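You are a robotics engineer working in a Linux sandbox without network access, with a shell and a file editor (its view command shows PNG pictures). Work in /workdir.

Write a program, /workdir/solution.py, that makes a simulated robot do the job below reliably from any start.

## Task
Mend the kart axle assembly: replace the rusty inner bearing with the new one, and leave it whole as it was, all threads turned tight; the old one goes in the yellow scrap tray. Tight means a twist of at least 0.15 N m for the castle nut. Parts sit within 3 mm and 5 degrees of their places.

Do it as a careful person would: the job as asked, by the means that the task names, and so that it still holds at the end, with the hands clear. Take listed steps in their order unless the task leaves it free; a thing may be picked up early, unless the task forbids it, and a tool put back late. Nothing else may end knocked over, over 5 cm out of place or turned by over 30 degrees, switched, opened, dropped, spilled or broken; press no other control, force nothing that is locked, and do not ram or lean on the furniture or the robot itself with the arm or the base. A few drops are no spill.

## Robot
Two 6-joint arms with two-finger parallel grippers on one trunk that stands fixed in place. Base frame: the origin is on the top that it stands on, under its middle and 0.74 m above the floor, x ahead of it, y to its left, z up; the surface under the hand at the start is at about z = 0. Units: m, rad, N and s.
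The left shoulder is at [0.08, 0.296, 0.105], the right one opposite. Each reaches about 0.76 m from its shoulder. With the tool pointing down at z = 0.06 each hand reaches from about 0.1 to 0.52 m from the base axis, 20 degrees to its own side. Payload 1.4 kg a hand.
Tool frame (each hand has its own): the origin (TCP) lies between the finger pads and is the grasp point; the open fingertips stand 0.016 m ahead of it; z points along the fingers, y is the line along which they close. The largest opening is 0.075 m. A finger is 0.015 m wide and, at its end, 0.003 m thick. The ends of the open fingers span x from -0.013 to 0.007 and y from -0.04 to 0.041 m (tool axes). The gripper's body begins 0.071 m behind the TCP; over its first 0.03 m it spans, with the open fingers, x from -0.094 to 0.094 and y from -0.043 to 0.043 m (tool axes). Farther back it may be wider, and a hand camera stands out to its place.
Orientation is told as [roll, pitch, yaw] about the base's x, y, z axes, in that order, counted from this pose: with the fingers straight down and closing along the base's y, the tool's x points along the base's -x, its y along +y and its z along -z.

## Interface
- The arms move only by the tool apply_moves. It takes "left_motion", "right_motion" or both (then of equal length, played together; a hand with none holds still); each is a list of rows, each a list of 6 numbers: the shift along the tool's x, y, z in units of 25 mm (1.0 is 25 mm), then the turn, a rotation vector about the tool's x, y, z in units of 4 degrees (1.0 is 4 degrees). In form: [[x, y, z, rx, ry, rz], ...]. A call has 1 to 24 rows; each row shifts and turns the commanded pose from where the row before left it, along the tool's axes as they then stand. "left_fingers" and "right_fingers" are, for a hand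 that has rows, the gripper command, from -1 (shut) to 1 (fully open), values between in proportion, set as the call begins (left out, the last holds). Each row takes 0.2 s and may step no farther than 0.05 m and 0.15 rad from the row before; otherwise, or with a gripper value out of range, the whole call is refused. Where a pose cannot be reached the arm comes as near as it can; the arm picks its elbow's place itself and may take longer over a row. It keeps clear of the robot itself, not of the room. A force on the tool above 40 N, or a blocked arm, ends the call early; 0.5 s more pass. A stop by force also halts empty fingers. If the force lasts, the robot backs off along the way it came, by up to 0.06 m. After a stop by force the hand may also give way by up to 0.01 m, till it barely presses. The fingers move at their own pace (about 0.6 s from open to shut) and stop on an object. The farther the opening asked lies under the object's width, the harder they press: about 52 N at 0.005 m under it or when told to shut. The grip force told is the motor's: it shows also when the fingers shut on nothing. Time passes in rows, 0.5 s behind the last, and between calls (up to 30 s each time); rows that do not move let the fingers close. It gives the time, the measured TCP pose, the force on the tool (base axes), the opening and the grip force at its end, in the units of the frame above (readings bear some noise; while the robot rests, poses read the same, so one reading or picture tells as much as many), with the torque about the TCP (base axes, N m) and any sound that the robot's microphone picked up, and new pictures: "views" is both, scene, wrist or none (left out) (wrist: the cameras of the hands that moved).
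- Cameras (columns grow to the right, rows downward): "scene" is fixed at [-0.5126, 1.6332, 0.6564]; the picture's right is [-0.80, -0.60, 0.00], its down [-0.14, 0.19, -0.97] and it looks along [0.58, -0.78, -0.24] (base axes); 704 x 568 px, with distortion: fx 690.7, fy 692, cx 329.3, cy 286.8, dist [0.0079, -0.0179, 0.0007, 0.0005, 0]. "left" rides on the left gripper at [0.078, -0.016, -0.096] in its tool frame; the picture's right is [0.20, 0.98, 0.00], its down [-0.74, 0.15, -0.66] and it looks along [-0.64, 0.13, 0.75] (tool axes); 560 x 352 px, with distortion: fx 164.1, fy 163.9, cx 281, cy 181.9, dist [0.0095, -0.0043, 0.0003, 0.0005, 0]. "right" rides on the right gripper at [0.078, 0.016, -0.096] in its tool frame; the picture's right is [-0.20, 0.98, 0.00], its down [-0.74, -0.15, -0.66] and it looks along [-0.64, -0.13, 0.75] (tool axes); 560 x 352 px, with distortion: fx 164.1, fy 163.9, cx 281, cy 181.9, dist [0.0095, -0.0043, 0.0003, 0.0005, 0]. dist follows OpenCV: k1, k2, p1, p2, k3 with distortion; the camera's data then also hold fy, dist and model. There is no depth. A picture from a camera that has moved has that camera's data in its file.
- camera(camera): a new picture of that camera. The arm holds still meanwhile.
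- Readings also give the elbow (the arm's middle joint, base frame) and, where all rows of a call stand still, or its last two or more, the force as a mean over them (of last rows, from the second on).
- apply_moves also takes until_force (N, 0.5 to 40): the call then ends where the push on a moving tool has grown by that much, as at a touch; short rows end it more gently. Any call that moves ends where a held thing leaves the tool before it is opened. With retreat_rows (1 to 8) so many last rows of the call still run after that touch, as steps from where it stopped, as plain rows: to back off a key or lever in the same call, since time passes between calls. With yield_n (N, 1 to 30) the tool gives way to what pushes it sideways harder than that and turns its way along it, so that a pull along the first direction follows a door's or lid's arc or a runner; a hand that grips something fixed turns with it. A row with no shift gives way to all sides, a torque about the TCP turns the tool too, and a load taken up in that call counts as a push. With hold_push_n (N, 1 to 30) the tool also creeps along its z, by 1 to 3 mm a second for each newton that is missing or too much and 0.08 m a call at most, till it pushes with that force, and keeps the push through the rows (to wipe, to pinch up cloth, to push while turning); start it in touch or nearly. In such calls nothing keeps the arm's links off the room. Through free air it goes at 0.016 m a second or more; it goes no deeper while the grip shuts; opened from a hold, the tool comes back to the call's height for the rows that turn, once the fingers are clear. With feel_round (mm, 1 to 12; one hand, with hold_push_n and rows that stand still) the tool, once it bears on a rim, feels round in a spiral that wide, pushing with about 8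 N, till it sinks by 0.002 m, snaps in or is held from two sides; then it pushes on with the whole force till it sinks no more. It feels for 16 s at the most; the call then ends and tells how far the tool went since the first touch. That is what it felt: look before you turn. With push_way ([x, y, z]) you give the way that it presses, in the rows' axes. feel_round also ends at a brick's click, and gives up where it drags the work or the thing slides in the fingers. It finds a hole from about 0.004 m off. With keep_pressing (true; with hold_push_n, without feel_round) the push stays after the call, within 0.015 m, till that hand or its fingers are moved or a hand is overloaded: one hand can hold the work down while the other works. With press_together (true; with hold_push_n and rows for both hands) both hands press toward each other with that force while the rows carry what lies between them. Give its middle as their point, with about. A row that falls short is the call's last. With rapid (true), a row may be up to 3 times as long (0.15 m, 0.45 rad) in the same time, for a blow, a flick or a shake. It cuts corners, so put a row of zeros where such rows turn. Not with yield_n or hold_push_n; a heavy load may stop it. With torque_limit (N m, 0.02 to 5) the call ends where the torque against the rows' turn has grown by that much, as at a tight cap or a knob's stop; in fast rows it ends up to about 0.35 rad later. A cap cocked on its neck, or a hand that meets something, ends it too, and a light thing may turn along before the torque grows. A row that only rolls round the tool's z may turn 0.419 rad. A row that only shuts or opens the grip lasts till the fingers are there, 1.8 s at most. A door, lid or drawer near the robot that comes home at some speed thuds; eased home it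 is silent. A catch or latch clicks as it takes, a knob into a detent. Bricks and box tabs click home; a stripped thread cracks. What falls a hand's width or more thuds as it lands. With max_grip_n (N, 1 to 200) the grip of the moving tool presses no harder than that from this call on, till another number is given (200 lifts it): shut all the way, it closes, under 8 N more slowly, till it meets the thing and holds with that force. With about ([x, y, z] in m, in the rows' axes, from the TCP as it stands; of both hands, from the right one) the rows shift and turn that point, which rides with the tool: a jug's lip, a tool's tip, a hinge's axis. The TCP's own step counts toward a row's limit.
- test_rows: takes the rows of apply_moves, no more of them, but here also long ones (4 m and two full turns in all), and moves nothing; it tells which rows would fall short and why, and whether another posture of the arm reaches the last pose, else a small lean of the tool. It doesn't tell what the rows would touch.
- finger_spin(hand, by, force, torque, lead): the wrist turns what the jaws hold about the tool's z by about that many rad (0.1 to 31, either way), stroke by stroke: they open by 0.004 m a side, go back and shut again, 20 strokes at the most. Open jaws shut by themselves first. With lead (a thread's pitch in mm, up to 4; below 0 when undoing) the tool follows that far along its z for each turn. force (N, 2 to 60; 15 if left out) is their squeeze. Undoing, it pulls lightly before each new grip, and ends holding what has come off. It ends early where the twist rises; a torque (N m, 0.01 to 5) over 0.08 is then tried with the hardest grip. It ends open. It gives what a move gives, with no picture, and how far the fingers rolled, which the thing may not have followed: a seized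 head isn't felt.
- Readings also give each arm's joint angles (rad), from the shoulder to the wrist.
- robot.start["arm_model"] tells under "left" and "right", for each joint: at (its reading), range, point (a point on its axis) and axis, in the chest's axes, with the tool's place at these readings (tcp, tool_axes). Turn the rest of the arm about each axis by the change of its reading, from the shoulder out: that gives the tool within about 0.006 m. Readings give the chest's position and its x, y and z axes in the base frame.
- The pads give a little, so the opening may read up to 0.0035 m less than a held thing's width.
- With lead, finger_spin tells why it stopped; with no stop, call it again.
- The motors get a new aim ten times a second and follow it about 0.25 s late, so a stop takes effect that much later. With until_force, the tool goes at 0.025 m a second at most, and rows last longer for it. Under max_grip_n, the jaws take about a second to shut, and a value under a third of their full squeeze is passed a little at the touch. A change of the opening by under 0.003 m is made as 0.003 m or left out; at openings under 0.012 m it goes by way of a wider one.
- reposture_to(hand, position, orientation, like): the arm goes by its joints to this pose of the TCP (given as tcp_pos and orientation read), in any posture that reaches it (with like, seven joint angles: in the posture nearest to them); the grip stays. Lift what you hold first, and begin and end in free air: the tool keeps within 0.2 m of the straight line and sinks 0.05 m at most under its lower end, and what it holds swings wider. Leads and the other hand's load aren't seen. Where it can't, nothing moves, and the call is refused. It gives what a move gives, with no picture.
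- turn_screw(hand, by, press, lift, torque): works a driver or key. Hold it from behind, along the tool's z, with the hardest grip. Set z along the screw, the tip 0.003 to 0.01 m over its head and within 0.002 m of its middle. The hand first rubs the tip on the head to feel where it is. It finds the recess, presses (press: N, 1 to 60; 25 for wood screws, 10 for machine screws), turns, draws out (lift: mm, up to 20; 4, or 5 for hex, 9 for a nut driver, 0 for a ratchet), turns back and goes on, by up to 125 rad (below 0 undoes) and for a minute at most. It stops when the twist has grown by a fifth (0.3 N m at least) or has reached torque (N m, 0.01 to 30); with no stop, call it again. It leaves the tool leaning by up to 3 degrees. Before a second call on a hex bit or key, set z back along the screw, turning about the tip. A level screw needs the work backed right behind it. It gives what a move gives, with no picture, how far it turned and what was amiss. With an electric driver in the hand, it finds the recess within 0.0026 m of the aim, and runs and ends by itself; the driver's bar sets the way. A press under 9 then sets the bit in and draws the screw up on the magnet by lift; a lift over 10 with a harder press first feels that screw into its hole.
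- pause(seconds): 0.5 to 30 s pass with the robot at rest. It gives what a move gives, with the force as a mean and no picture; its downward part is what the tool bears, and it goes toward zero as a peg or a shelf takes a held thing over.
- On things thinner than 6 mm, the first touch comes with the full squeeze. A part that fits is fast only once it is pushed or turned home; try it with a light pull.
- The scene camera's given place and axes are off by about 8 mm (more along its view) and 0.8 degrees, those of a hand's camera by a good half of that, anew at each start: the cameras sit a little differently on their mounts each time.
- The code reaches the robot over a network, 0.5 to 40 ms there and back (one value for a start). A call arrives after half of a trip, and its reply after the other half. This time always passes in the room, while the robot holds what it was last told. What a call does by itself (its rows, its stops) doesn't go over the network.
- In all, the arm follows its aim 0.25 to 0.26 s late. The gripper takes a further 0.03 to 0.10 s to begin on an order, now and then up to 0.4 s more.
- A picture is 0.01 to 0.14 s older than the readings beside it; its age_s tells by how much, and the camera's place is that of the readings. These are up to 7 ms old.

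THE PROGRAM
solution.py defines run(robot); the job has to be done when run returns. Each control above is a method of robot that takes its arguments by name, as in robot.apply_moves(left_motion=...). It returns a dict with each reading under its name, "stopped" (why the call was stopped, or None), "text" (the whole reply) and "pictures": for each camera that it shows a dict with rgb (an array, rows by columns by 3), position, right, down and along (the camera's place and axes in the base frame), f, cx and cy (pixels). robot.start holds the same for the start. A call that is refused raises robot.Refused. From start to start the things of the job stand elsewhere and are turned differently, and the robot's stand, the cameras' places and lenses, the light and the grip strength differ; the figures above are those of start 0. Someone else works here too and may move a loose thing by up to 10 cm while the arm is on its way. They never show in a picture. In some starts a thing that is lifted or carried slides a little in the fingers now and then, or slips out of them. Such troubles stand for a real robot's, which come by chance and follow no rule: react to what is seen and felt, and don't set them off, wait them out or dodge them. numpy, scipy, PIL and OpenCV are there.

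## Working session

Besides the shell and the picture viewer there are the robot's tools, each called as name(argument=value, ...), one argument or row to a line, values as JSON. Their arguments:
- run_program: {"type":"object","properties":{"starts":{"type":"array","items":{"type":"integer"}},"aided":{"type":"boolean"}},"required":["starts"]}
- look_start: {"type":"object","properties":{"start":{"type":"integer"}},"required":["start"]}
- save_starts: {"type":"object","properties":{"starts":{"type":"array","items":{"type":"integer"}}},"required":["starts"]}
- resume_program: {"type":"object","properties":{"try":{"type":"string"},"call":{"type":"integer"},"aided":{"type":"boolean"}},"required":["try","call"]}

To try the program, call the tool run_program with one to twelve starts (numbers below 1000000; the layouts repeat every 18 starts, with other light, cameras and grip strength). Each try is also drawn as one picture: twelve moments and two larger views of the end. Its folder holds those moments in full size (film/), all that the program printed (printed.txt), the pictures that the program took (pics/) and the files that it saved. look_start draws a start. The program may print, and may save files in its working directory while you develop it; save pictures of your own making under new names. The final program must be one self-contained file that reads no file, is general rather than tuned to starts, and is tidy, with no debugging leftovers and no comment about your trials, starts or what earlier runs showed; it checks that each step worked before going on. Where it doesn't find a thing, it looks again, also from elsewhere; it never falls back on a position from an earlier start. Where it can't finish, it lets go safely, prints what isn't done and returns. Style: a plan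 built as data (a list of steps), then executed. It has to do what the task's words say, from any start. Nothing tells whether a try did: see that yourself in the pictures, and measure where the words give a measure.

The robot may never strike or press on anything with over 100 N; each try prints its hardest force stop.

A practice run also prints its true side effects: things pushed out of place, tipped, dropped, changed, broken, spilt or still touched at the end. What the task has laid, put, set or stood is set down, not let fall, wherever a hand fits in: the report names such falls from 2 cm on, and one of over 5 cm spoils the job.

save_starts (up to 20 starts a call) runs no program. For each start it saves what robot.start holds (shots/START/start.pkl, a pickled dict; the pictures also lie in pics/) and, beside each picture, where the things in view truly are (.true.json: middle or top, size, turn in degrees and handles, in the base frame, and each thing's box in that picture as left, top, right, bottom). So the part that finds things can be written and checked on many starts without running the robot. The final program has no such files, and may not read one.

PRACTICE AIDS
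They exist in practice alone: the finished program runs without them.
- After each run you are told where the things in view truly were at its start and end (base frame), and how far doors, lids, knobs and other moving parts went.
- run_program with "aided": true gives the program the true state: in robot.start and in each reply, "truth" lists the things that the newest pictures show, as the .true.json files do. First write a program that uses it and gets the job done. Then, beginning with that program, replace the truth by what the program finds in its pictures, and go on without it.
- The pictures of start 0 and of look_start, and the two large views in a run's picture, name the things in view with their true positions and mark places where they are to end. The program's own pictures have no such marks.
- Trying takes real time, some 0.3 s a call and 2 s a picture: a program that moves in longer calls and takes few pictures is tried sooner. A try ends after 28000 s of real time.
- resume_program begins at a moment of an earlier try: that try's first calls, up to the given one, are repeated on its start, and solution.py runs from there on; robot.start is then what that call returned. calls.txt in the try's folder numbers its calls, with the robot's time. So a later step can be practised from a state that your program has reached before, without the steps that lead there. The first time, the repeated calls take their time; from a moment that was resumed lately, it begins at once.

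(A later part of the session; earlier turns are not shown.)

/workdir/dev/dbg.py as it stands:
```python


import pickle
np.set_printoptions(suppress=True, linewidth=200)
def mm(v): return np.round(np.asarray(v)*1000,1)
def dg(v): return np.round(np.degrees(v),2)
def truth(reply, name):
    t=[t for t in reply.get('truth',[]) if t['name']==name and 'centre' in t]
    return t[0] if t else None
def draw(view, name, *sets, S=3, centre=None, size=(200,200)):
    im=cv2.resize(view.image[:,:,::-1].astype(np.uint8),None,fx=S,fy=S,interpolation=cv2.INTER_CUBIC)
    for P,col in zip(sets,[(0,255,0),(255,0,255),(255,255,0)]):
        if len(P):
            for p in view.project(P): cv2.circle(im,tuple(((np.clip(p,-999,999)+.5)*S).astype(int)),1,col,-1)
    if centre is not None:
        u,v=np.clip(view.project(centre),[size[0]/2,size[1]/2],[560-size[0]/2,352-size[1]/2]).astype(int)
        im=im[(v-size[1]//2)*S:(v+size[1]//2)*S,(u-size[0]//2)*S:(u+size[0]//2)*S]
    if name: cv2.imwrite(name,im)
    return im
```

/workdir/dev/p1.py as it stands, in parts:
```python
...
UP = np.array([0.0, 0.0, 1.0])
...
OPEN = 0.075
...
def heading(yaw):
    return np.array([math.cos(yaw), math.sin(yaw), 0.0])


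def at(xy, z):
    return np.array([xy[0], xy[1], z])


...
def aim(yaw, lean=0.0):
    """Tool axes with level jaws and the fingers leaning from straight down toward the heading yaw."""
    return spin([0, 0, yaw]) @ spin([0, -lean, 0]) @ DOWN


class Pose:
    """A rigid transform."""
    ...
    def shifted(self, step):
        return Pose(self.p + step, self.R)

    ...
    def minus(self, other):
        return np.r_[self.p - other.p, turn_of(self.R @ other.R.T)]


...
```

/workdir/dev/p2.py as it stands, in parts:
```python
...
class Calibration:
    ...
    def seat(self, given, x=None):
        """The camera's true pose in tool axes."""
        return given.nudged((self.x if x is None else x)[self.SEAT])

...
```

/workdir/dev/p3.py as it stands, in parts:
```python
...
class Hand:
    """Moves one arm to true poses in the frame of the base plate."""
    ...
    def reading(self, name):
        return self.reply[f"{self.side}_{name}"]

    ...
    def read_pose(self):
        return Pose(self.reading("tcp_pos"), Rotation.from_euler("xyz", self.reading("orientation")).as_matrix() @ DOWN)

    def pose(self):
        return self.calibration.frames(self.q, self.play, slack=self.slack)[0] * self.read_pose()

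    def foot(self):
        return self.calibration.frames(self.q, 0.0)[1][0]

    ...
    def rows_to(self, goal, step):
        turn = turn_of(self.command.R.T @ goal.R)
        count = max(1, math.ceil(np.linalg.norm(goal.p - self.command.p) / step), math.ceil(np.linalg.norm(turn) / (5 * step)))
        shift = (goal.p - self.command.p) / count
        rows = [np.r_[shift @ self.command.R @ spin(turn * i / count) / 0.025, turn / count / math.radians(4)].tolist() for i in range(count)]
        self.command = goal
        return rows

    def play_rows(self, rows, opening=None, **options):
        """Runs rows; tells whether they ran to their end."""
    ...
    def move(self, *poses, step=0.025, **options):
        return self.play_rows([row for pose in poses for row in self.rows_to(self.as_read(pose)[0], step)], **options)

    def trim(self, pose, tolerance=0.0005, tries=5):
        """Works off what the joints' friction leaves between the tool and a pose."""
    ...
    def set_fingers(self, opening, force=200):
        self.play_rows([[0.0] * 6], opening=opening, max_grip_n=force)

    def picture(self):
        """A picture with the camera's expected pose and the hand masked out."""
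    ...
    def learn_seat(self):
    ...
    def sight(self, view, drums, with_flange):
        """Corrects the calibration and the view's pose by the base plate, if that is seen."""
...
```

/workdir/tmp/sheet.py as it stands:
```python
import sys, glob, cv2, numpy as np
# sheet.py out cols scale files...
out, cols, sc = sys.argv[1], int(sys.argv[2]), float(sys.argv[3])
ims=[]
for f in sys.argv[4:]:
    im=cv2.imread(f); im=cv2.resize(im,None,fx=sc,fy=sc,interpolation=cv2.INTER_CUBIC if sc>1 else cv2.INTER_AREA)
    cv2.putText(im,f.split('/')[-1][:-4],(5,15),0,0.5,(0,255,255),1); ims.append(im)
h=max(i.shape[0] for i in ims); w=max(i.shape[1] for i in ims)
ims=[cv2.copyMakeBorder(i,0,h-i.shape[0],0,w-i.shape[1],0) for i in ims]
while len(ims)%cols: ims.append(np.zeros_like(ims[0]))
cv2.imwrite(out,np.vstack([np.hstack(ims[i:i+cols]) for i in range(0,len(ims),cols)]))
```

View /workdir/tmp/s.png

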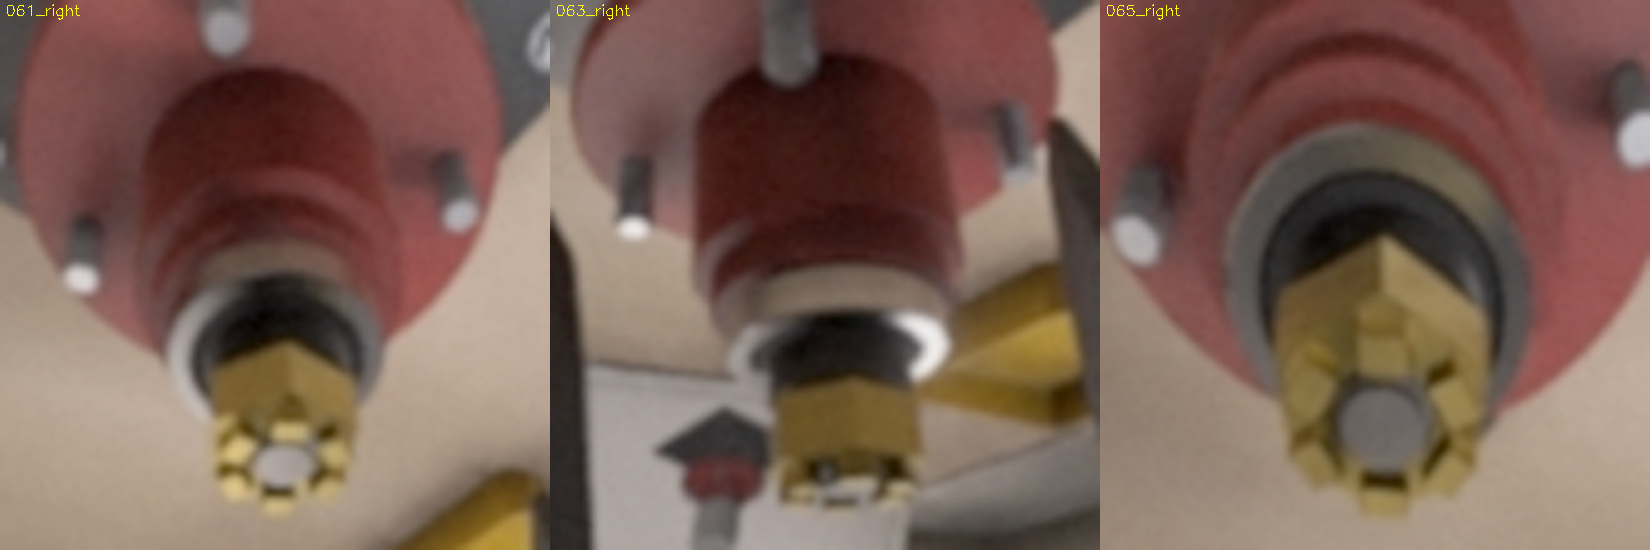

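```bash
cd /workdir; cat >> dev/dbg.py <<'E'

_LOGF=open('trace.txt','w'); _N=[0]; SHOTS=[]
_call=Hand.call
def _traced(self, control, **a):
    r=_call(self, control, **a); _N[0]+=1
    if control!='camera':
        e=self.read_pose().minus(self.command); p=self.pose()
        extra=[l for l in r['text'].split('\n') if not l.startswith(('left','right','time','chest','head','truth','pictures'))]
        opt={k:(len(v) if k.endswith('motion') else v) for k,v in a.items()}
        print(_N[0],self.side[0],r['time'],'at',mm(p.p),'yaw',dg(math.atan2(-p.R[0,1],p.R[1,1])),'lag',mm(e[:3]),np.round(dg(e[3:]),1),'F',self.reading('force'),'T',self.reading('ft_torque'),'w',round(self.width*1000,1),str(list(opt.values()))[:50],' | '.join(extra)[:200],file=_LOGF,flush=True)
    else: print(_N[0],self.side[0],'picture',file=_LOGF,flush=True)
    return r
Hand.call=_traced
_picture=Hand.picture
def _kept(self):
    v=_picture(self); v.truth=self.reply.get('truth'); v.n=_N[0]; v.width=self.width; SHOTS.append(v); return v
Hand.picture=_kept
def dump():
    pickle.dump([dict(n=v.n,rgb=v.image.astype(np.uint8),K=v.K,dist=v.dist,p=v.pose.p,R=v.pose.R,seat=(v.seat.p,v.seat.R),truth=v.truth,blocked=v.blocked,width=v.width,tag=getattr(v,'tag','')) for v in SHOTS],open('shots.pkl','wb'))
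def brief(reply,H,*names):
    for t in reply.get('truth',[]):
        if 'centre' in t and any(n in t['name'] for n in names): print('   T',t['name'],mm(np.array(t['centre'])-H),mm(t['size']),'yaw',t['yaw'],'tilt',t['tilt'],mm(t['foot_top_z']))
E
cat > dev/e5.py <<'E'
def prep(robot):
    H=np.array(truth(robot.start,'kart hub')['centre']); H[2]=0
    h=Hand(robot,'right'); h.calibration.origin=Pose(-H)
    f=h.foot(); az=math.atan2(-f[1],-f[0]); u=heading(az); v=heading(az+math.pi/2)
    h.move(Pose(h.pose().p+[-0.08,0,0.07],aim(0,0.3)), Pose(-0.06*u+UP*0.19,aim(az,0.25)))
    h.learn_seat(); h.set_fingers(OPEN)
    drums=[(0,0,0.027,0.045,0.136),(0,0,0.05,0.0437,0.047)]
    for du,dv,z,dy,t in [(-0.06,0,0.19,0,0.25),(0.01,0,0.19,0,0.3),(-0.02,0.08,0.17,-0.6,0.15),(-0.02,-0.08,0.17,0.7,0.15),(-0.09,-0.09,0.06,0,0.3),(-0.09,0,0.12,0,0.0),(0,0,0.17,0,0.35)]:
        g=Pose(du*u+dv*v+UP*z,aim(az+dy,t))
        if z<0.1: h.move(Pose(at(h.pose().p,0.17),g.R), Pose(at(g.p,0.17),g.R), g)
        else: h.move(Pose(at(h.pose().p,0.18),aim(az,0.3)), g)
        h.sight(h.picture(),drums,True)
    return h,H,az,u,v,drums
def run(robot):
    h,H,az,u,v,drums=prep(robot)
    g=Pose(UP*0.118,aim(az,0.35))
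    h.move(g,step=0.01); h.trim(g)
    h.set_fingers(0)
    for i in range(8): h.play_rows(h.rows_to(h.command.shifted(UP*0.002),0.01))
    h.move(g.shifted(UP*0.07))
    p=Pose(-0.15*v+0.03*u+UP*0.19,g.R); h.move(p)
    h.move(Pose(at(p.p,0.045),g.R)); h.move(Pose(at(p.p,0.028),g.R),step=0.004)
    h.set_fingers(OPEN); h.move(p)
    # nut: flats face yaw -90+60k ?
    y0=math.radians(0); L=0.3; z=0.112+0.017
    def N(y,z): return Pose(UP*z-heading(y)*0.004,aim(y,L))
    ya,yb=math.radians(-30),math.radians(90)
    h.move(N(ya,0.165),opening=0.036); h.sight(h.picture(),drums,True); h.trim(N(ya,0.15))
    h.move(N(ya,z),step=0.008); h.trim(N(ya,z))
    for k in range(14):
        h.set_fingers(0)
        h.move(*[N(y,z+0.0005) for y in np.linspace(ya,yb,15)[1:]],step=0.03) if k else [h.move(N(y,z)) for y in np.radians([-27,-24,-21,-18,-14,-10,0,20,55,90])]
        h.set_fingers(0.036)
        w=h.picture(); t=truth(h.reply,'castle nut')
        if t: print(k,t['centre'][2],t['foot_top_z'],t['yaw'],t['tilt']); z=t['foot_top_z'][0]+0.018
        h.move(*[N(y,z) for y in np.linspace(yb,ya,15)[1:]],step=0.03)
    dump()
E
cat dev/p1.py dev/p2.py dev/p3.py dev/dbg.py dev/e5.py > solution.py
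```

```text
(no output)
```

run_program(
  starts=[1],
  aided=true,
)

```text
start 1: the program ran to its end; ended at 198 s after 135 calls; force stops 0; side effects: none; picture: runs/008_start1/film.png
truly, at the start (base frame, m): new bearing middle [0.124, -0.026, 0.006], turned 114.0 degrees; kart hub middle [0.265, -0.07, 0.066], turned -90.0 degrees; dust cap middle [0.265, -0.07, 0.11], turned -90.0 degrees; yellow scrap tray top [0.37, 0.15, 0.004], turned -90.0 degrees; yellow scrap tray middle [0.37, 0.15, 0.014], turned -90.0 degrees; new spark plug middle [0.288, 0.565, 0.049], turned 180.0 degrees; reed block middle [0.222, 0.565, 0.027], turned 180.0 degrees; carton leaflet middle [0.49, -0.571, 0.133], turned 0.0 degrees; parts block middle [0.21, 0.565, 0.013], turned 180.0 degrees; motor leaflet middle [0.59, 0.391, 0.133], turned 180.0 degrees; small carburetor middle [0.135, 0.565, 0.064], turned 180.0 degrees; kart axle leaflet middle [0.601, -0.028, 0.133], turned -79.0 degrees; filter dish middle [0.3, 0.665, 0.006], turned 180.0 degrees; pleated filter middle [0.21, 0.665, 0.014], turned 180.0 degrees; filter cover middle [0.12, 0.655, 0.005], turned 180.0 degrees
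truly, at the end (base frame, m): new bearing middle [0.124, -0.026, 0.006], turned 114.0 degrees; kart hub middle [0.264, -0.071, 0.066], turned -90.0 degrees; flanged outer bearing middle [0.265, -0.07, 0.093], turned -90.0 degrees; axle collar middle [0.265, -0.07, 0.106], turned -90.0 degrees; castle nut middle [0.265, -0.07, 0.125], turned 119.0 degrees; dust cap middle [0.395, -0.148, 0.025], turned -90.0 degrees; yellow scrap tray top [0.37, 0.15, 0.004], turned -90.0 degrees; yellow scrap tray middle [0.37, 0.15, 0.014], turned -90.0 degrees; new spark plug middle [0.288, 0.565, 0.049], turned 180.0 degrees; reed block middle [0.222, 0.565, 0.027], turned 180.0 degrees; parts block middle [0.21, 0.565, 0.013], turned 180.0 degrees; motor leaflet middle [0.59, 0.391, 0.133], turned 180.0 degrees; small carburetor middle [0.135, 0.565, 0.064], turned 180.0 degrees; kart axle leaflet middle [0.601, -0.028, 0.133], turned -79.0 degrees; filter dish middle [0.3, 0.665, 0.006], turned 180.0 degrees; pleated filter middle [0.21, 0.665, 0.014], turned 180.0 degrees
0 0.119 [0.111, 0.126] 29.0 0
1 0.119 [0.112, 0.127] 148.0 0
2 0.12 [0.112, 0.127] -93.0 0
3 0.12 [0.113, 0.128] 26.0 0
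4 0.121 [0.113, 0.128] 145.0 0
5 0.121 [0.114, 0.129] -97.0 0
6 0.122 [0.114, 0.129] 21.0 0
7 0.122 [0.115, 0.13] 139.0 0
8 0.123 [0.115, 0.13] -104.0 0
9 0.123 [0.116, 0.131] 12.0 0
10 0.124 [0.116, 0.131] 120.0 0
11 0.124 [0.117, 0.132] -121.0 0
12 0.125 [0.117, 0.132] -1.0 0
13 0.125 [0.118, 0.133] 119.0 0
```

```bash
cd /workdir; d=$(ls -d runs/* | tail -1); echo $d; sed -n '23,80p' $d/trace.txt | cut -c1-230 | sed 's/  */ /g'
```

```text
runs/008_start1
23 r 25.5 at [ 0.3 0.8 117.9] yaw 48.55 lag [ 0.3 0.6 -0.5] [-0.5 0.3 0.2] F [1.2, 2.1, 1.5] T [-0.02, 0.06, 0.03] w 75.0 [6] 
24 r 26.3 at [ -0.3 1.1 117.3] yaw 48.45 lag [ 1. 0.6 -1. ] [-0.3 0.3 0.1] F [1.9, 3.3, -0.1] T [-0.01, -0.03, -0.1] w 75.0 [1] 
25 r 27.0 at [ -0.3 1. 118.2] yaw 48.42 lag [ 0.7 1.4 -0.6] [-0.2 0.2 0.1] F [0.7, 2.2, 2.5] T [-0.06, -0.03, -0.03] w 75.0 [1] 
26 r 27.7 at [ -0.3 0.6 118.2] yaw 48.41 lag [ 0.5 1.8 -0.5] [-0.1 0.2 0.2] F [0.4, 0.3, -0.7] T [0.03, -0.01, -0.01] w 75.0 [1] 
27 r 28.4 at [ -0.3 0.5 118.1] yaw 48.42 lag [ 0.2 2.2 -0.4] [-0. 0.1 0.3] F [0.4, 0.8, 0.7] T [0.01, -0.01, 0.0] w 75.0 [1] 
28 r 29.1 at [ -0.4 0.4 118.2] yaw 48.24 lag [-0.1 2.5 -0.3] [0. 0. 0.2] F [1.5, 2.3, 1.1] T [0.0, -0.01, 0.01] w 75.0 [1] 
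29 r 30.8 at [ -0.2 0.3 118.2] yaw 48.24 lag [ 0.1 2.4 -0.3] [0. 0. 0.2] F [1.0, 2.3, 1.9] T [-0.02, 0.06, -0.02] w 49.8 [1, 200, -1.0] 
30 r 31.5 at [ -0.3 0.4 118.3] yaw 48.3 lag [-0. 2.5 -2.2] [0. 0. 0.3] F [0.7, 0.5, -0.8] T [0.05, -0.09, 0.01] w 49.8 [1] 
31 r 32.2 at [ -0.1 0.2 118.2] yaw 48.24 lag [-0. 2.5 -4.2] [0. 0. 0.3] F [0.0, -0.3, -3.6] T [0.12, -0.08, -0.04] w 49.8 [1] 
32 r 32.9 at [ -0.2 0.2 118.3] yaw 48.24 lag [-0.1 2.5 -6.2] [0. 0. 0.3] F [-1.3, -1.2, -4.1] T [0.16, -0.1, 0.0] w 49.8 [1] 
33 r 33.6 at [ -0.5 -0.2 118.4] yaw 48.24 lag [-0.4 2.1 -8.1] [-0.1 0.1 0.3] F [-1.5, -0.4, -6.6] T [0.16, -0.09, 0.0] w 49.8 [1] 
34 r 34.3 at [ -0.5 -0.3 118.8] yaw 48.19 lag [-0.1 1.8 -9.8] [-0.3 0.3 0.1] F [-2.3, -2.0, -8.0] T [0.19, -0.16, 0.0] w 49.8 [1] 
35 r 35.1 at [ -0.8 -0.7 124.6] yaw 48.3 lag [-0.4 1.4 -6. ] [-0.4 0.4 0.3] F [0.5, 0.1, -3.9] T [0.03, -0.07, -0.02] w 49.8 [1] heard: pop
36 r 35.8 at [ -1.4 -1.4 125.6] yaw 48.24 lag [-1.2 0.9 -7.1] [-0.6 0.5 0.3] F [0.4, 0.1, -2.6] T [0.06, -0.06, 0.01] w 49.8 [1] 
37 r 36.5 at [ -1.8 -1.9 128.4] yaw 48.24 lag [-1.6 0.4 -6.4] [-0.6 0.6 0.3] F [-0.6, -1.7, -2.0] T [0.06, -0.03, 0.0] w 49.8 [1] 
38 r 37.6 at [ -1.7 -1.2 185.3] yaw 48.19 lag [-2.7 -0.6 -2.8] [-0. 0.1 0. ] F [-1.2, -3.6, -3.8] T [0.07, -0.07, 0.07] w 49.8 [3] 
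39 r 39.6 at [130.3 -75.8 187.6] yaw 48.16 lag [-1.1 0.2 -2.4] [-0.1 -0.1 -0.4] F [-3.2, -2.0, -5.0] T [0.01, -0.05, -0.06] w 49.8 [7] 
40 r 41.3 at [130.4 -76.5 48. ] yaw 48.08 lag [-1.9 1.7 3.2] [ 0.1 -0.5 -0.1] F [2.1, 1.3, 1.1] T [-0.06, 0.03, -0.05] w 49.8 [6] 
41 r 42.8 at [131.4 -76. 33. ] yaw 48.11 lag [-0.5 1.5 5.1] [-0. -0.3 -0.2] F [-0.5, -0.2, 2.7] T [-0.03, 0.17, -0.07] w 49.8 [5] 
42 r 43.7 at [131.1 -76.6 32.1] yaw 47.99 lag [-1.1 1.6 4.2] [-0.1 -0.3 -0.2] F [-0.3, 0.2, 1.3] T [-0.03, 0.06, 0.02] w 74.8 [1, 200, 1.0] 
43 r 45.6 at [130.4 -76.2 190. ] yaw 48.25 lag [-1.1 -0.3 0.2] [ 0. -0.2 -0.3] F [-5.2, -2.7, -3.3] T [0.05, -0.04, -0.05] w 74.8 [7] 
44 r 48.6 at [ -3.8 1.8 166.7] yaw -30.29 lag [-1.3 0.6 1.8] [ 0.6 0. -0. ] F [2.0, 2.9, 2.8] T [-0.04, 0.03, -0.01] w 35.7 [11, -0.040000000000000036] 
45 r picture
46 r 49.9 at [ -3. 2.4 152.6] yaw -30.12 lag [-1.1 1. 1. ] [ 0.1 0.3 -0.1] F [1.8, 3.3, 2.6] T [0.04, 0.09, -0.02] w 35.7 [2] 
47 r 50.6 at [ -2.8 2.4 148.5] yaw -30.23 lag [-0.6 1.3 -1. ] [-0.2 0.6 -0.3] F [2.0, 1.7, 1.6] T [0.01, 0.04, 0.0] w 35.7 [1] 
48 r 51.3 at [ -3.4 2.4 149.1] yaw -29.96 lag [-0.7 1.7 -1.5] [-0.3 0.5 -0.2] F [1.5, 1.3, 1.2] T [-0.01, 0.02, -0.02] w 35.7 [1] 
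49 r 52.0 at [ -3.3 2.2 149.1] yaw -29.96 lag [-0.5 1.8 -2.2] [-0.4 0.5 -0.2] F [1.6, 2.5, 1.3] T [0.05, 0.05, -0.03] w 35.7 [1] 
50 r 52.7 at [ -3.8 2.2 149.9] yaw -29.94 lag [-0.9 1.9 -2.2] [-0.4 0.5 -0.2] F [1.0, 1.7, 1.0] T [0.02, 0.03, -0.02] w 35.7 [1] 
51 r 53.9 at [ -4.1 3. 129.2] yaw -30.0 lag [-0.7 1.1 0.2] [-0.2 0.2 -0. ] F [2.7, 2.2, 2.1] T [-0.03, 0.05, 0.03] w 35.7 [3] 
52 r 54.6 at [ -4.3 3.2 129. ] yaw -29.82 lag [-0.6 1.4 0.1] [-0.3 0.2 -0. ] F [0.5, 2.1, 2.6] T [-0.01, 0.04, 0.02] w 35.7 [1] 
53 r 55.4 at [ -4.2 2.5 127.9] yaw -29.91 lag [-0.9 1.4 -1. ] [-0.4 0.3 -0. ] F [3.5, 4.6, 3.1] T [-0.08, 0.01, -0.02] w 35.7 [1] 
54 r 56.1 at [ -4.1 2.9 128.1] yaw -29.94 lag [-1.3 2.2 -1.5] [-0.3 0.2 0. ] F [1.4, 3.1, 1.4] T [-0.01, 0.05, 0.0] w 35.7 [1] 
55 r 56.9 at [ -3.8 2.5 128.9] yaw -30.0 lag [-1.5 2.5 -1.4] [-0.1 0. 0. ] F [1.9, 2.6, 1.0] T [-0.03, -0.02, -0.03] w 35.7 [1] 
56 r 57.6 at [ -3.4 2. 128.7] yaw -30.02 lag [-1.3 2.4 -1.7] [-0. -0.1 -0. ] F [0.0, 1.0, -0.2] T [0.02, 0.0, -0.03] w 35.7 [1] 
57 r 58.5 at [ -2.8 2.7 128.9] yaw -30.02 lag [-0.7 3.1 -1.4] [ 0.1 -0.2 -0. ] F [0.6, 1.6, 0.7] T [-0.03, -0.03, -0.02] w 26.5 [1, 200, -1.0] 
58 r 59.3 at [ -3. 2.7 128.7] yaw -29.21 lag [-0.6 1.7 -0.2] [ 0.4 -0. -1.9] F [0.9, 4.3, 2.4] T [0.14, -0.11, -0.34] w 26.5 [1] 
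59 r 60.0 at [ -3.3 2.8 128.9] yaw -26.34 lag [ 0.3 1.2 -0.1] [ 0.3 -0.1 -2.3] F [2.0, 2.2, 1.6] T [0.25, -0.09, -0.31] w 26.5 [1] 
60 r 60.8 at [ -3.5 2.7 128.8] yaw -23.67 lag [ 0.1 1.3 -0.2] [ 0.3 -0. -2.6] F [1.0, 1.1, 2.4] T [0.24, -0.04, -0.23] w 26.5 [1] 
61 r 61.5 at [ -3.4 2.3 128.8] yaw -20.39 lag [ 0.3 1.1 -0.3] [ 0.2 0. -2.4] F [0.3, 0.8, 1.1] T [0.36, -0.17, -0.29] w 26.5 [1] 
62 r 62.2 at [ -3.7 2.3 129. ] yaw -16.14 lag [-0. 1.3 0. ] [ 0.1 -0. -2.1] F [0.4, 0.8, 0.8] T [0.54, -0.18, -0.21] w 26.5 [1] 
63 r 63.0 at [ -4.4 2. 128.9] yaw -11.61 lag [ 0.5 0.5 -0.1] [ 0.1 -0.1 -1.8] F [2.7, 4.0, 2.7] T [0.19, -0.03, -0.2] w 26.5 [1] 
64 r 64.0 at [ -3.9 0.9 129.2] yaw -0.95 lag [-0.1 0.9 0.1] [-0.2 0.2 -0.9] F [2.1, 3.5, 2.1] T [0.18, -0.14, -0.07] w 26.5 [2] 
65 r 65.1 at [ -4.9 -0.2 129.2] yaw 19.25 lag [-1.2 1.3 0.1] [-0.3 0.2 -0.8] F [2.0, 3.2, 2.4] T [0.09, -0.08, -0.11] w 26.5 [3] 
66 r 66.7 at [ -3.1 -3.1 129.2] yaw 54.66 lag [-0.9 0.2 0.1] [-0.4 -0.1 -0.4] F [-1.1, -1.3, 0.6] T [0.05, -0.1, -0.06] w 26.5 [5] 
67 r 68.2 at [ -1.2 -4. 129.1] yaw 89.45 lag [-1.4 0.1 0.3] [ 0.1 -0.4 -0.6] F [-1.8, -1.6, 0.2] T [0.01, -0.04, -0.04] w 26.5 [5] 
68 r 69.2 at [ -1.1 -4.5 129. ] yaw 89.34 lag [-1.2 -0.4 0.1] [-0. -0.4 -0.7] F [-1.7, -2.2, -2.0] T [0.0, -0.02, -0.05] w 36.3 [1, 200, -0.040000000000000036] 
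69 r picture
70 r 73.0 at [ -4.8 0.1 128.8] yaw -30.01 lag [-2.3 -1.1 -0.2] [0.2 0.3 0.3] F [-0.5, -3.6, -2.7] T [0.03, 0.02, 0.08] w 36.3 [16] 
71 r 73.9 at [ -3.3 2.9 128.8] yaw -30.53 lag [-0.8 1.7 -0.1] [ 0.6 0.3 -0.2] F [0.1, -2.2, -0.1] T [0.32, -0.1, 0.09] w 26.5 [1, 200, -1.0] 
72 r 77.9 at [ -0.6 -4.4 129.3] yaw 89.35 lag [ 0.3 -1.2 -0.1] [-0.2 -0.4 -0.9] F [-3.6, -3.1, -2.3] T [0.05, 0.01, -0.11] w 26.5 [17] 
73 r 78.8 at [ -1.2 -3.9 129.3] yaw 89.78 lag [-0.2 -0.7 -0.1] [-0. -0.3 -0.5] F [-2.0, -1.0, -1.6] T [0.0, -0.05, -0.04] w 36.3 [1, 200, -0.040000000000000036] 
74 r picture
75 r 82.7 at [ -5.1 1.5 129.6] yaw -30.36 lag [-2.7 0.4 -0.4] [ 0.2 0.4 -0.1] F [-0.8, -4.6, -3.0] T [0.04, 0.04, 0.04] w 36.3 [16] 
76 r 83.6 at [ -3.8 3.4 130. ] yaw -30.36 lag [-1.4 2.3 0.1] [ 0.5 0.2 -0.1] F [-1.0, -2.1, 0.3] T [0.31, -0.1, 0.05] w 26.5 [1, 200, -1.0] 
77 r 87.6 at [ -0.6 -5.4 130.3] yaw 89.5 lag [ 0.4 -2.2 -0.1] [-0.3 -0.5 -0.8] F [-3.2, -2.7, -2.4] T [-0.01, -0.1, -0.07] w 26.5 [17] 
78 r 88.3 at [ -0.5 -5.6 130.3] yaw 89.38 lag [-0. -2. -0.1] [-0.3 -0.5 -0.8] F [-1.3, -1.5, -1.6] T [-0.03, -0.02, -0.08] w 36.3 [1, 200, -0.040000000000000036] 
79 r picture
80 r 92.1 at [ -6. 1.8 130.1] yaw -29.86 lag [-3. 0.2 0.1] [0.3 0.5 0.3] F [-0.6, -4.4, -2.1] T [0.03, 0.04, 0.06] w 36.3 [16] 
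```

```bash
cd /workdir; python3 - <<'E'
s=open('dev/e5.py').read()
s=s[:s.index('def run')]
s+='''
def run(robot):
    h,H,az,u,v,drums=prep(robot)
    def G(xy,zlow,y=az,L=0.3): return Pose(at(xy,zlow+0.0172)-heading(y)*0.002,aim(y,L))
    def park(xy,zlow,y=az,op=OPEN):
        z=h.pose().p[2]-0.0172
        h.move(G(xy,z,y)); h.picture().tag='held'; h.move(G(xy,zlow+0.015,y)); h.move(G(xy,zlow-0.005,y),step=0.004); print('down',mm(h.pose().p[2]-0.0172-zlow))
        h.set_fingers(op); h.move(G(xy,zlow+0.04,y)); h.picture().tag='parked'; h.move(G(xy,0.15,y))
    def take(zlow,op,ztop):
        h.move(G((0,0),0.14),opening=op); print(h.sight(h.picture(),drums,len(drums)>1)); brief(h.reply,H,'bearing','collar','hub','spacer','sleeve','axle ')
        h.move(G((0,0),zlow+0.01),step=0.01); h.move(G((0,0),zlow),step=0.005); h.trim(G((0,0),zlow),0.0007)
        h.set_fingers(0); print('width',h.width); h.picture().tag='grip'
        h.move(G((0,0),ztop),step=0.006); h.picture().tag='over'
    take(0.1,OPEN,0.16); park(-0.15*v+0.06*u,0.015)
    drums[0]=(0,0,0.026,0.045,0.126)
    z=0.112; ya,yb=math.radians(0),math.radians(120)
    h.move(G((0,0),0.145,ya),opening=0.036); h.sight(h.picture(),drums,True)
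    h.move(G((0,0),z,ya),step=0.008); h.trim(G((0,0),z,ya))
    for k in range(34):
        h.set_fingers(0); z0=h.pose().p[2]; w0=h.width
        h.move(*[G((0,0),z+0.006,y) for y in np.linspace(ya,yb+0.015,15)[1:]],step=0.03)
        if k>18: h.picture(); brief(h.reply,H,'nut'); print(k,w0,mm(h.pose().p[2]-z0),h.reading('force'))
        if h.pose().p[2]-z0>0.002: break
        z+=0.0005
        h.move(G((0,0),z,yb),opening=0.036)
        h.move(*[G((0,0),z,y) for y in np.linspace(yb,ya,15)[1:]],step=0.03); h.trim(G((0,0),z,ya),0.001,2)
    h.move(G((0,0),0.14,yb),step=0.005); h.move(G((0,0),0.14)); h.picture().tag='over'
    park(-0.14*v-0.0*u,0.001,op=0.04)
    take(0.1025,0.04,0.14); park(-0.14*v-0.06*u,0.0015,op=0.04)
    take(0.0945,0.055,0.15); park(0.13*v-0.06*u,0.0095,op=0.055)
    take(0.066,0.066,0.17); park(0.14*v+0.06*u,0.028,op=0.066)
    drums[:]=[(0,0,0.022,0,0.09)]
    h.move(G(-0.08*u,0.15),G(-0.08*u,0.06)); h.sight(h.picture(),drums,False); h.move(G(-0.08*u,0.15))
    take(0.066,0.045,0.17); park(-0.13*u-0.06*v,0.03,op=0.045)
    h.move(G(-0.08*u,0.15),G(-0.08*u,0.06)); h.sight(h.picture(),drums,False); brief(h.reply,H,'bearing','collar','hub','spacer','sleeve','axle ','nut')
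    h.move(G(-0.03*u,0.14),G(0.03*u,0.14)); h.sight(h.picture(),drums,False)
    h.move(Pose([0,-0.0,0.17],aim(0,0.1)),opening=0.042)
    l=Hand(robot,'left'); l.calibration.origin=Pose(-H)
    l.move(Pose([-0.05,0.3,0.17],aim(0,0.2)),Pose([-0.02,0.12,0.2],aim(-1.57,0.7))); l.picture().tag='side'
    dump()
'''
open('dev/e6.py','w').write(s)
E
cat dev/p1.py dev/p2.py dev/p3.py dev/dbg.py dev/e6.py > solution.py
```

```text
(no output)
```

run_program(
  starts=[1],
  aided=true,
)

```text
start 1: the program ran to its end; ended at 472 s after 293 calls; force stops 3, the hardest at 45 N; side effects: none; picture: runs/009_start1/film.png
truly, at the start (base frame, m): new bearing middle [0.124, -0.026, 0.006], turned 114.0 degrees; kart hub middle [0.265, -0.07, 0.066], turned -90.0 degrees; dust cap middle [0.265, -0.07, 0.11], turned -90.0 degrees; yellow scrap tray top [0.37, 0.15, 0.004], turned -90.0 degrees; yellow scrap tray middle [0.37, 0.15, 0.014], turned -90.0 degrees; new spark plug middle [0.288, 0.565, 0.049], turned 180.0 degrees; reed block middle [0.222, 0.565, 0.027], turned 180.0 degrees; carton leaflet middle [0.49, -0.571, 0.133], turned 0.0 degrees; parts block middle [0.21, 0.565, 0.013], turned 180.0 degrees; motor leaflet middle [0.59, 0.391, 0.133], turned 180.0 degrees; small carburetor middle [0.135, 0.565, 0.064], turned 180.0 degrees; kart axle leaflet middle [0.601, -0.028, 0.133], turned -79.0 degrees; filter dish middle [0.3, 0.665, 0.006], turned 180.0 degrees; pleated filter middle [0.21, 0.665, 0.014], turned 180.0 degrees; filter cover middle [0.12, 0.655, 0.005], turned 180.0 degrees
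truly, at the end (base frame, m): new bearing middle [0.124, -0.026, 0.006], turned 114.0 degrees; bearing spacer tube middle [0.218, -0.212, 0.018], turned -97.0 degrees; kart hub middle [0.195, 0.062, 0.028], turned -100.0 degrees; flanged outer bearing middle [0.13, -0.037, 0.02], turned -88.0 degrees; axle collar middle [0.13, -0.037, 0.033], turned -104.0 degrees; castle nut middle [0.13, -0.036, 0.045], turned -98.0 degrees; dust cap middle [0.418, -0.127, 0.025], turned -90.0 degrees; rusty inner bearing middle [0.265, -0.07, 0.042], turned -99.0 degrees; yellow scrap tray top [0.37, 0.15, 0.004], turned -90.0 degrees; yellow scrap tray middle [0.37, 0.15, 0.014], turned -90.0 degrees; kart axle leaflet middle [0.601, -0.028, 0.133], turned -79.0 degrees
ilt 0 [ 0. 12.]
   T kart hub [-1. -1. 66.] [100.  95.  55.] yaw -90.0 tilt 0 [38. 93.]
   T flanged outer bearing [ 0.  0. 93.] [40. 40. 16.] yaw -90.0 tilt 0 [ 85. 101.]
   T axle collar [  0.   0. 106.] [26. 25.  9.] yaw -90.0 tilt 0 [101. 110.]
   T kart axle leaflet [336.  42. 133.] [420. 193. 265.] yaw -79.0 tilt 0 [  0. 265.]
width 0.0258
down 1.0
(np.float64(0.9042553191489362), np.int64(94))
   T new bearing [-141.   44.    6.] [42. 42. 12.] yaw 114.0 tilt 0 [ 0. 12.]
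   T kart hub [-1. -1. 66.] [100.  95.  55.] yaw -90.0 tilt 0 [38. 93.]
   T flanged outer bearing [ 0.  0. 93.] [40. 40. 16.] yaw -91.0 tilt 0 [ 85. 101.]
   T axle collar [  0.   0. 106.] [26. 25.  9.] yaw -106.0 tilt 0 [101. 110.]
   T kart axle leaflet [336.  42. 133.] [420. 193. 265.] yaw -79.0 tilt 0 [  0. 265.]
width 0.0378
down 11.3
(np.float64(0.9139784946236559), np.int64(93))
   T new bearing [-141.   44.    6.] [42. 42. 12.] yaw 114.0 tilt 0 [ 0. 12.]
   T bearing spacer tube [ 0.  0. 66.] [26. 24. 36.] yaw -90.0 tilt 0 [48. 85.]
   T kart hub [-1. -1. 66.] [100.  95.  55.] yaw -89.0 tilt 0 [38. 93.]
   T flanged outer bearing [-135.   33.   20.] [40. 40. 16.] yaw -88.0 tilt 0 [12. 28.]
   T axle collar [-135.   33.   33.] [26. 25.  9.] yaw -104.0 tilt 0 [28. 37.]
   T kart axle leaflet [336.  42. 133.] [420. 193. 265.] yaw -79.0 tilt 0 [  0. 265.]
width 0.0517
down 11.8
(np.float64(0.9523809523809523), np.int64(63))
   T new bearing [-141.   44.    6.] [42. 42. 12.] yaw 114.0 tilt 0 [ 0. 12.]
   T bearing spacer tube [ 0.  0. 66.] [26. 24. 36.] yaw -98.0 tilt 0 [48. 85.]
   T kart hub [-70. 132.  28.] [100.  95.  55.] yaw -100.0 tilt 0 [ 0. 55.]
   T flanged outer bearing [-135.   33.   20.] [40. 40. 16.] yaw -88.0 tilt 0 [12. 28.]
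   T rusty inner bearing [ 0.  0. 42.] [42. 42. 12.] yaw -99.0 tilt 0 [36. 48.]
   T kart axle leaflet [336.  42. 133.] [420. 193. 265.] yaw -79.0 tilt 0 [  0. 265.]
width 0.0237
down 17.5
   T new bearing [-141.   44.    6.] [42. 42. 12.] yaw 114.0 tilt 0 [ 0. 12.]
   T bearing spacer tube [ -47. -142.   18.] [26. 24. 36.] yaw -97.0 tilt 0 [ 0. 37.]
   T kart hub [-70. 132.  28.] [100.  95.  55.] yaw -100.0 tilt 0 [ 0. 55.]
   T flanged outer bearing [-135.   33.   20.] [40. 40. 16.] yaw -88.0 tilt 0 [12. 28.]
   T axle collar [-135.   33.   33.] [26. 25.  9.] yaw -104.0 tilt 0 [28. 37.]
   T castle nut [-135.   34.   45.] [24. 28. 15.] yaw -98.0 tilt 0 [37. 52.]
   T rusty inner bearing [ 0.  0. 42.] [42. 42. 12.] yaw -99.0 tilt 0 [36. 48.]
```

```bash
cd /workdir; d=$(ls -d runs/* | tail -1); echo $d; grep -v "kart axle leaf" $d/printed.txt | sed 's/  */ /g' | awk '!s[$0]++' | head -40; grep heard $d/trace.txt | cut -c1-30,150-260; python3 tmp/sheet.py tmp/s.png 3 1 $(ls $d/pics/*t.png | tail -12)
```

```text
runs/009_start1
(np.float64(0.9012345679012346), np.int64(81))
 T new bearing [-141. 44. 6.] [42. 42. 12.] yaw 114.0 tilt 0 [ 0. 12.]
 T kart hub [ 0. 0. 66.] [100. 95. 55.] yaw -90.0 tilt 0 [38. 93.]
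width 0.05
down -0.2
 T castle nut [ 0. 0. 128.] [24. 28. 15.] yaw -15.0 tilt 3 [119. 136.]
19 0.0252 0.4 [-3.2, 0.0, 0.6]
 T castle nut [ 0. 0. 127.] [24. 28. 15.] yaw -82.0 tilt 0 [120. 135.]
20 0.0258 3.3 [0.9, -0.2, 1.3]
down -2.6
(np.float64(0.896551724137931), np.int64(87))
 T kart hub [-1. -1. 66.] [100. 95. 55.] yaw -90.0 tilt 0 [38. 93.]
 T flanged outer bearing [ 0. 0. 93.] [40. 40. 16.] yaw -90.0 tilt 0 [ 85. 101.]
 T axle collar [ 0. 0. 106.] [26. 25. 9.] yaw -90.0 tilt 0 [101. 110.]
width 0.0258
down 1.0
(np.float64(0.9042553191489362), np.int64(94))
 T flanged outer bearing [ 0. 0. 93.] [40. 40. 16.] yaw -91.0 tilt 0 [ 85. 101.]
 T axle collar [ 0. 0. 106.] [26. 25. 9.] yaw -106.0 tilt 0 [101. 110.]
width 0.0378
down 11.3
(np.float64(0.9139784946236559), np.int64(93))
 T bearing spacer tube [ 0. 0. 66.] [26. 24. 36.] yaw -90.0 tilt 0 [48. 85.]
 T kart hub [-1. -1. 66.] [100. 95. 55.] yaw -89.0 tilt 0 [38. 93.]
 T flanged outer bearing [-135. 33. 20.] [40. 40. 16.] yaw -88.0 tilt 0 [12. 28.]
 T axle collar [-135. 33. 33.] [26. 25. 9.] yaw -104.0 tilt 0 [28. 37.]
width 0.0517
down 11.8
(np.float64(0.9523809523809523), np.int64(63))
 T bearing spacer tube [ 0. 0. 66.] [26. 24. 36.] yaw -98.0 tilt 0 [48. 85.]
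 T kart hub [-70. 132. 28.] [100. 95. 55.] yaw -100.0 tilt 0 [ 0. 55.]
 T rusty inner bearing [ 0. 0. 42.] [42. 42. 12.] yaw -99.0 tilt 0 [36. 48.]
width 0.0237
down 17.5
 T bearing spacer tube [ -47. -142. 18.] [26. 24. 36.] yaw -97.0 tilt 0 [ 0. 37.]
 T castle nut [-135. 34. 45.] [24. 28. 15.] yaw -98.0 tilt 0 [37. 52.]
32 r 33.1 at [ -2.6  -2.1 176.
```

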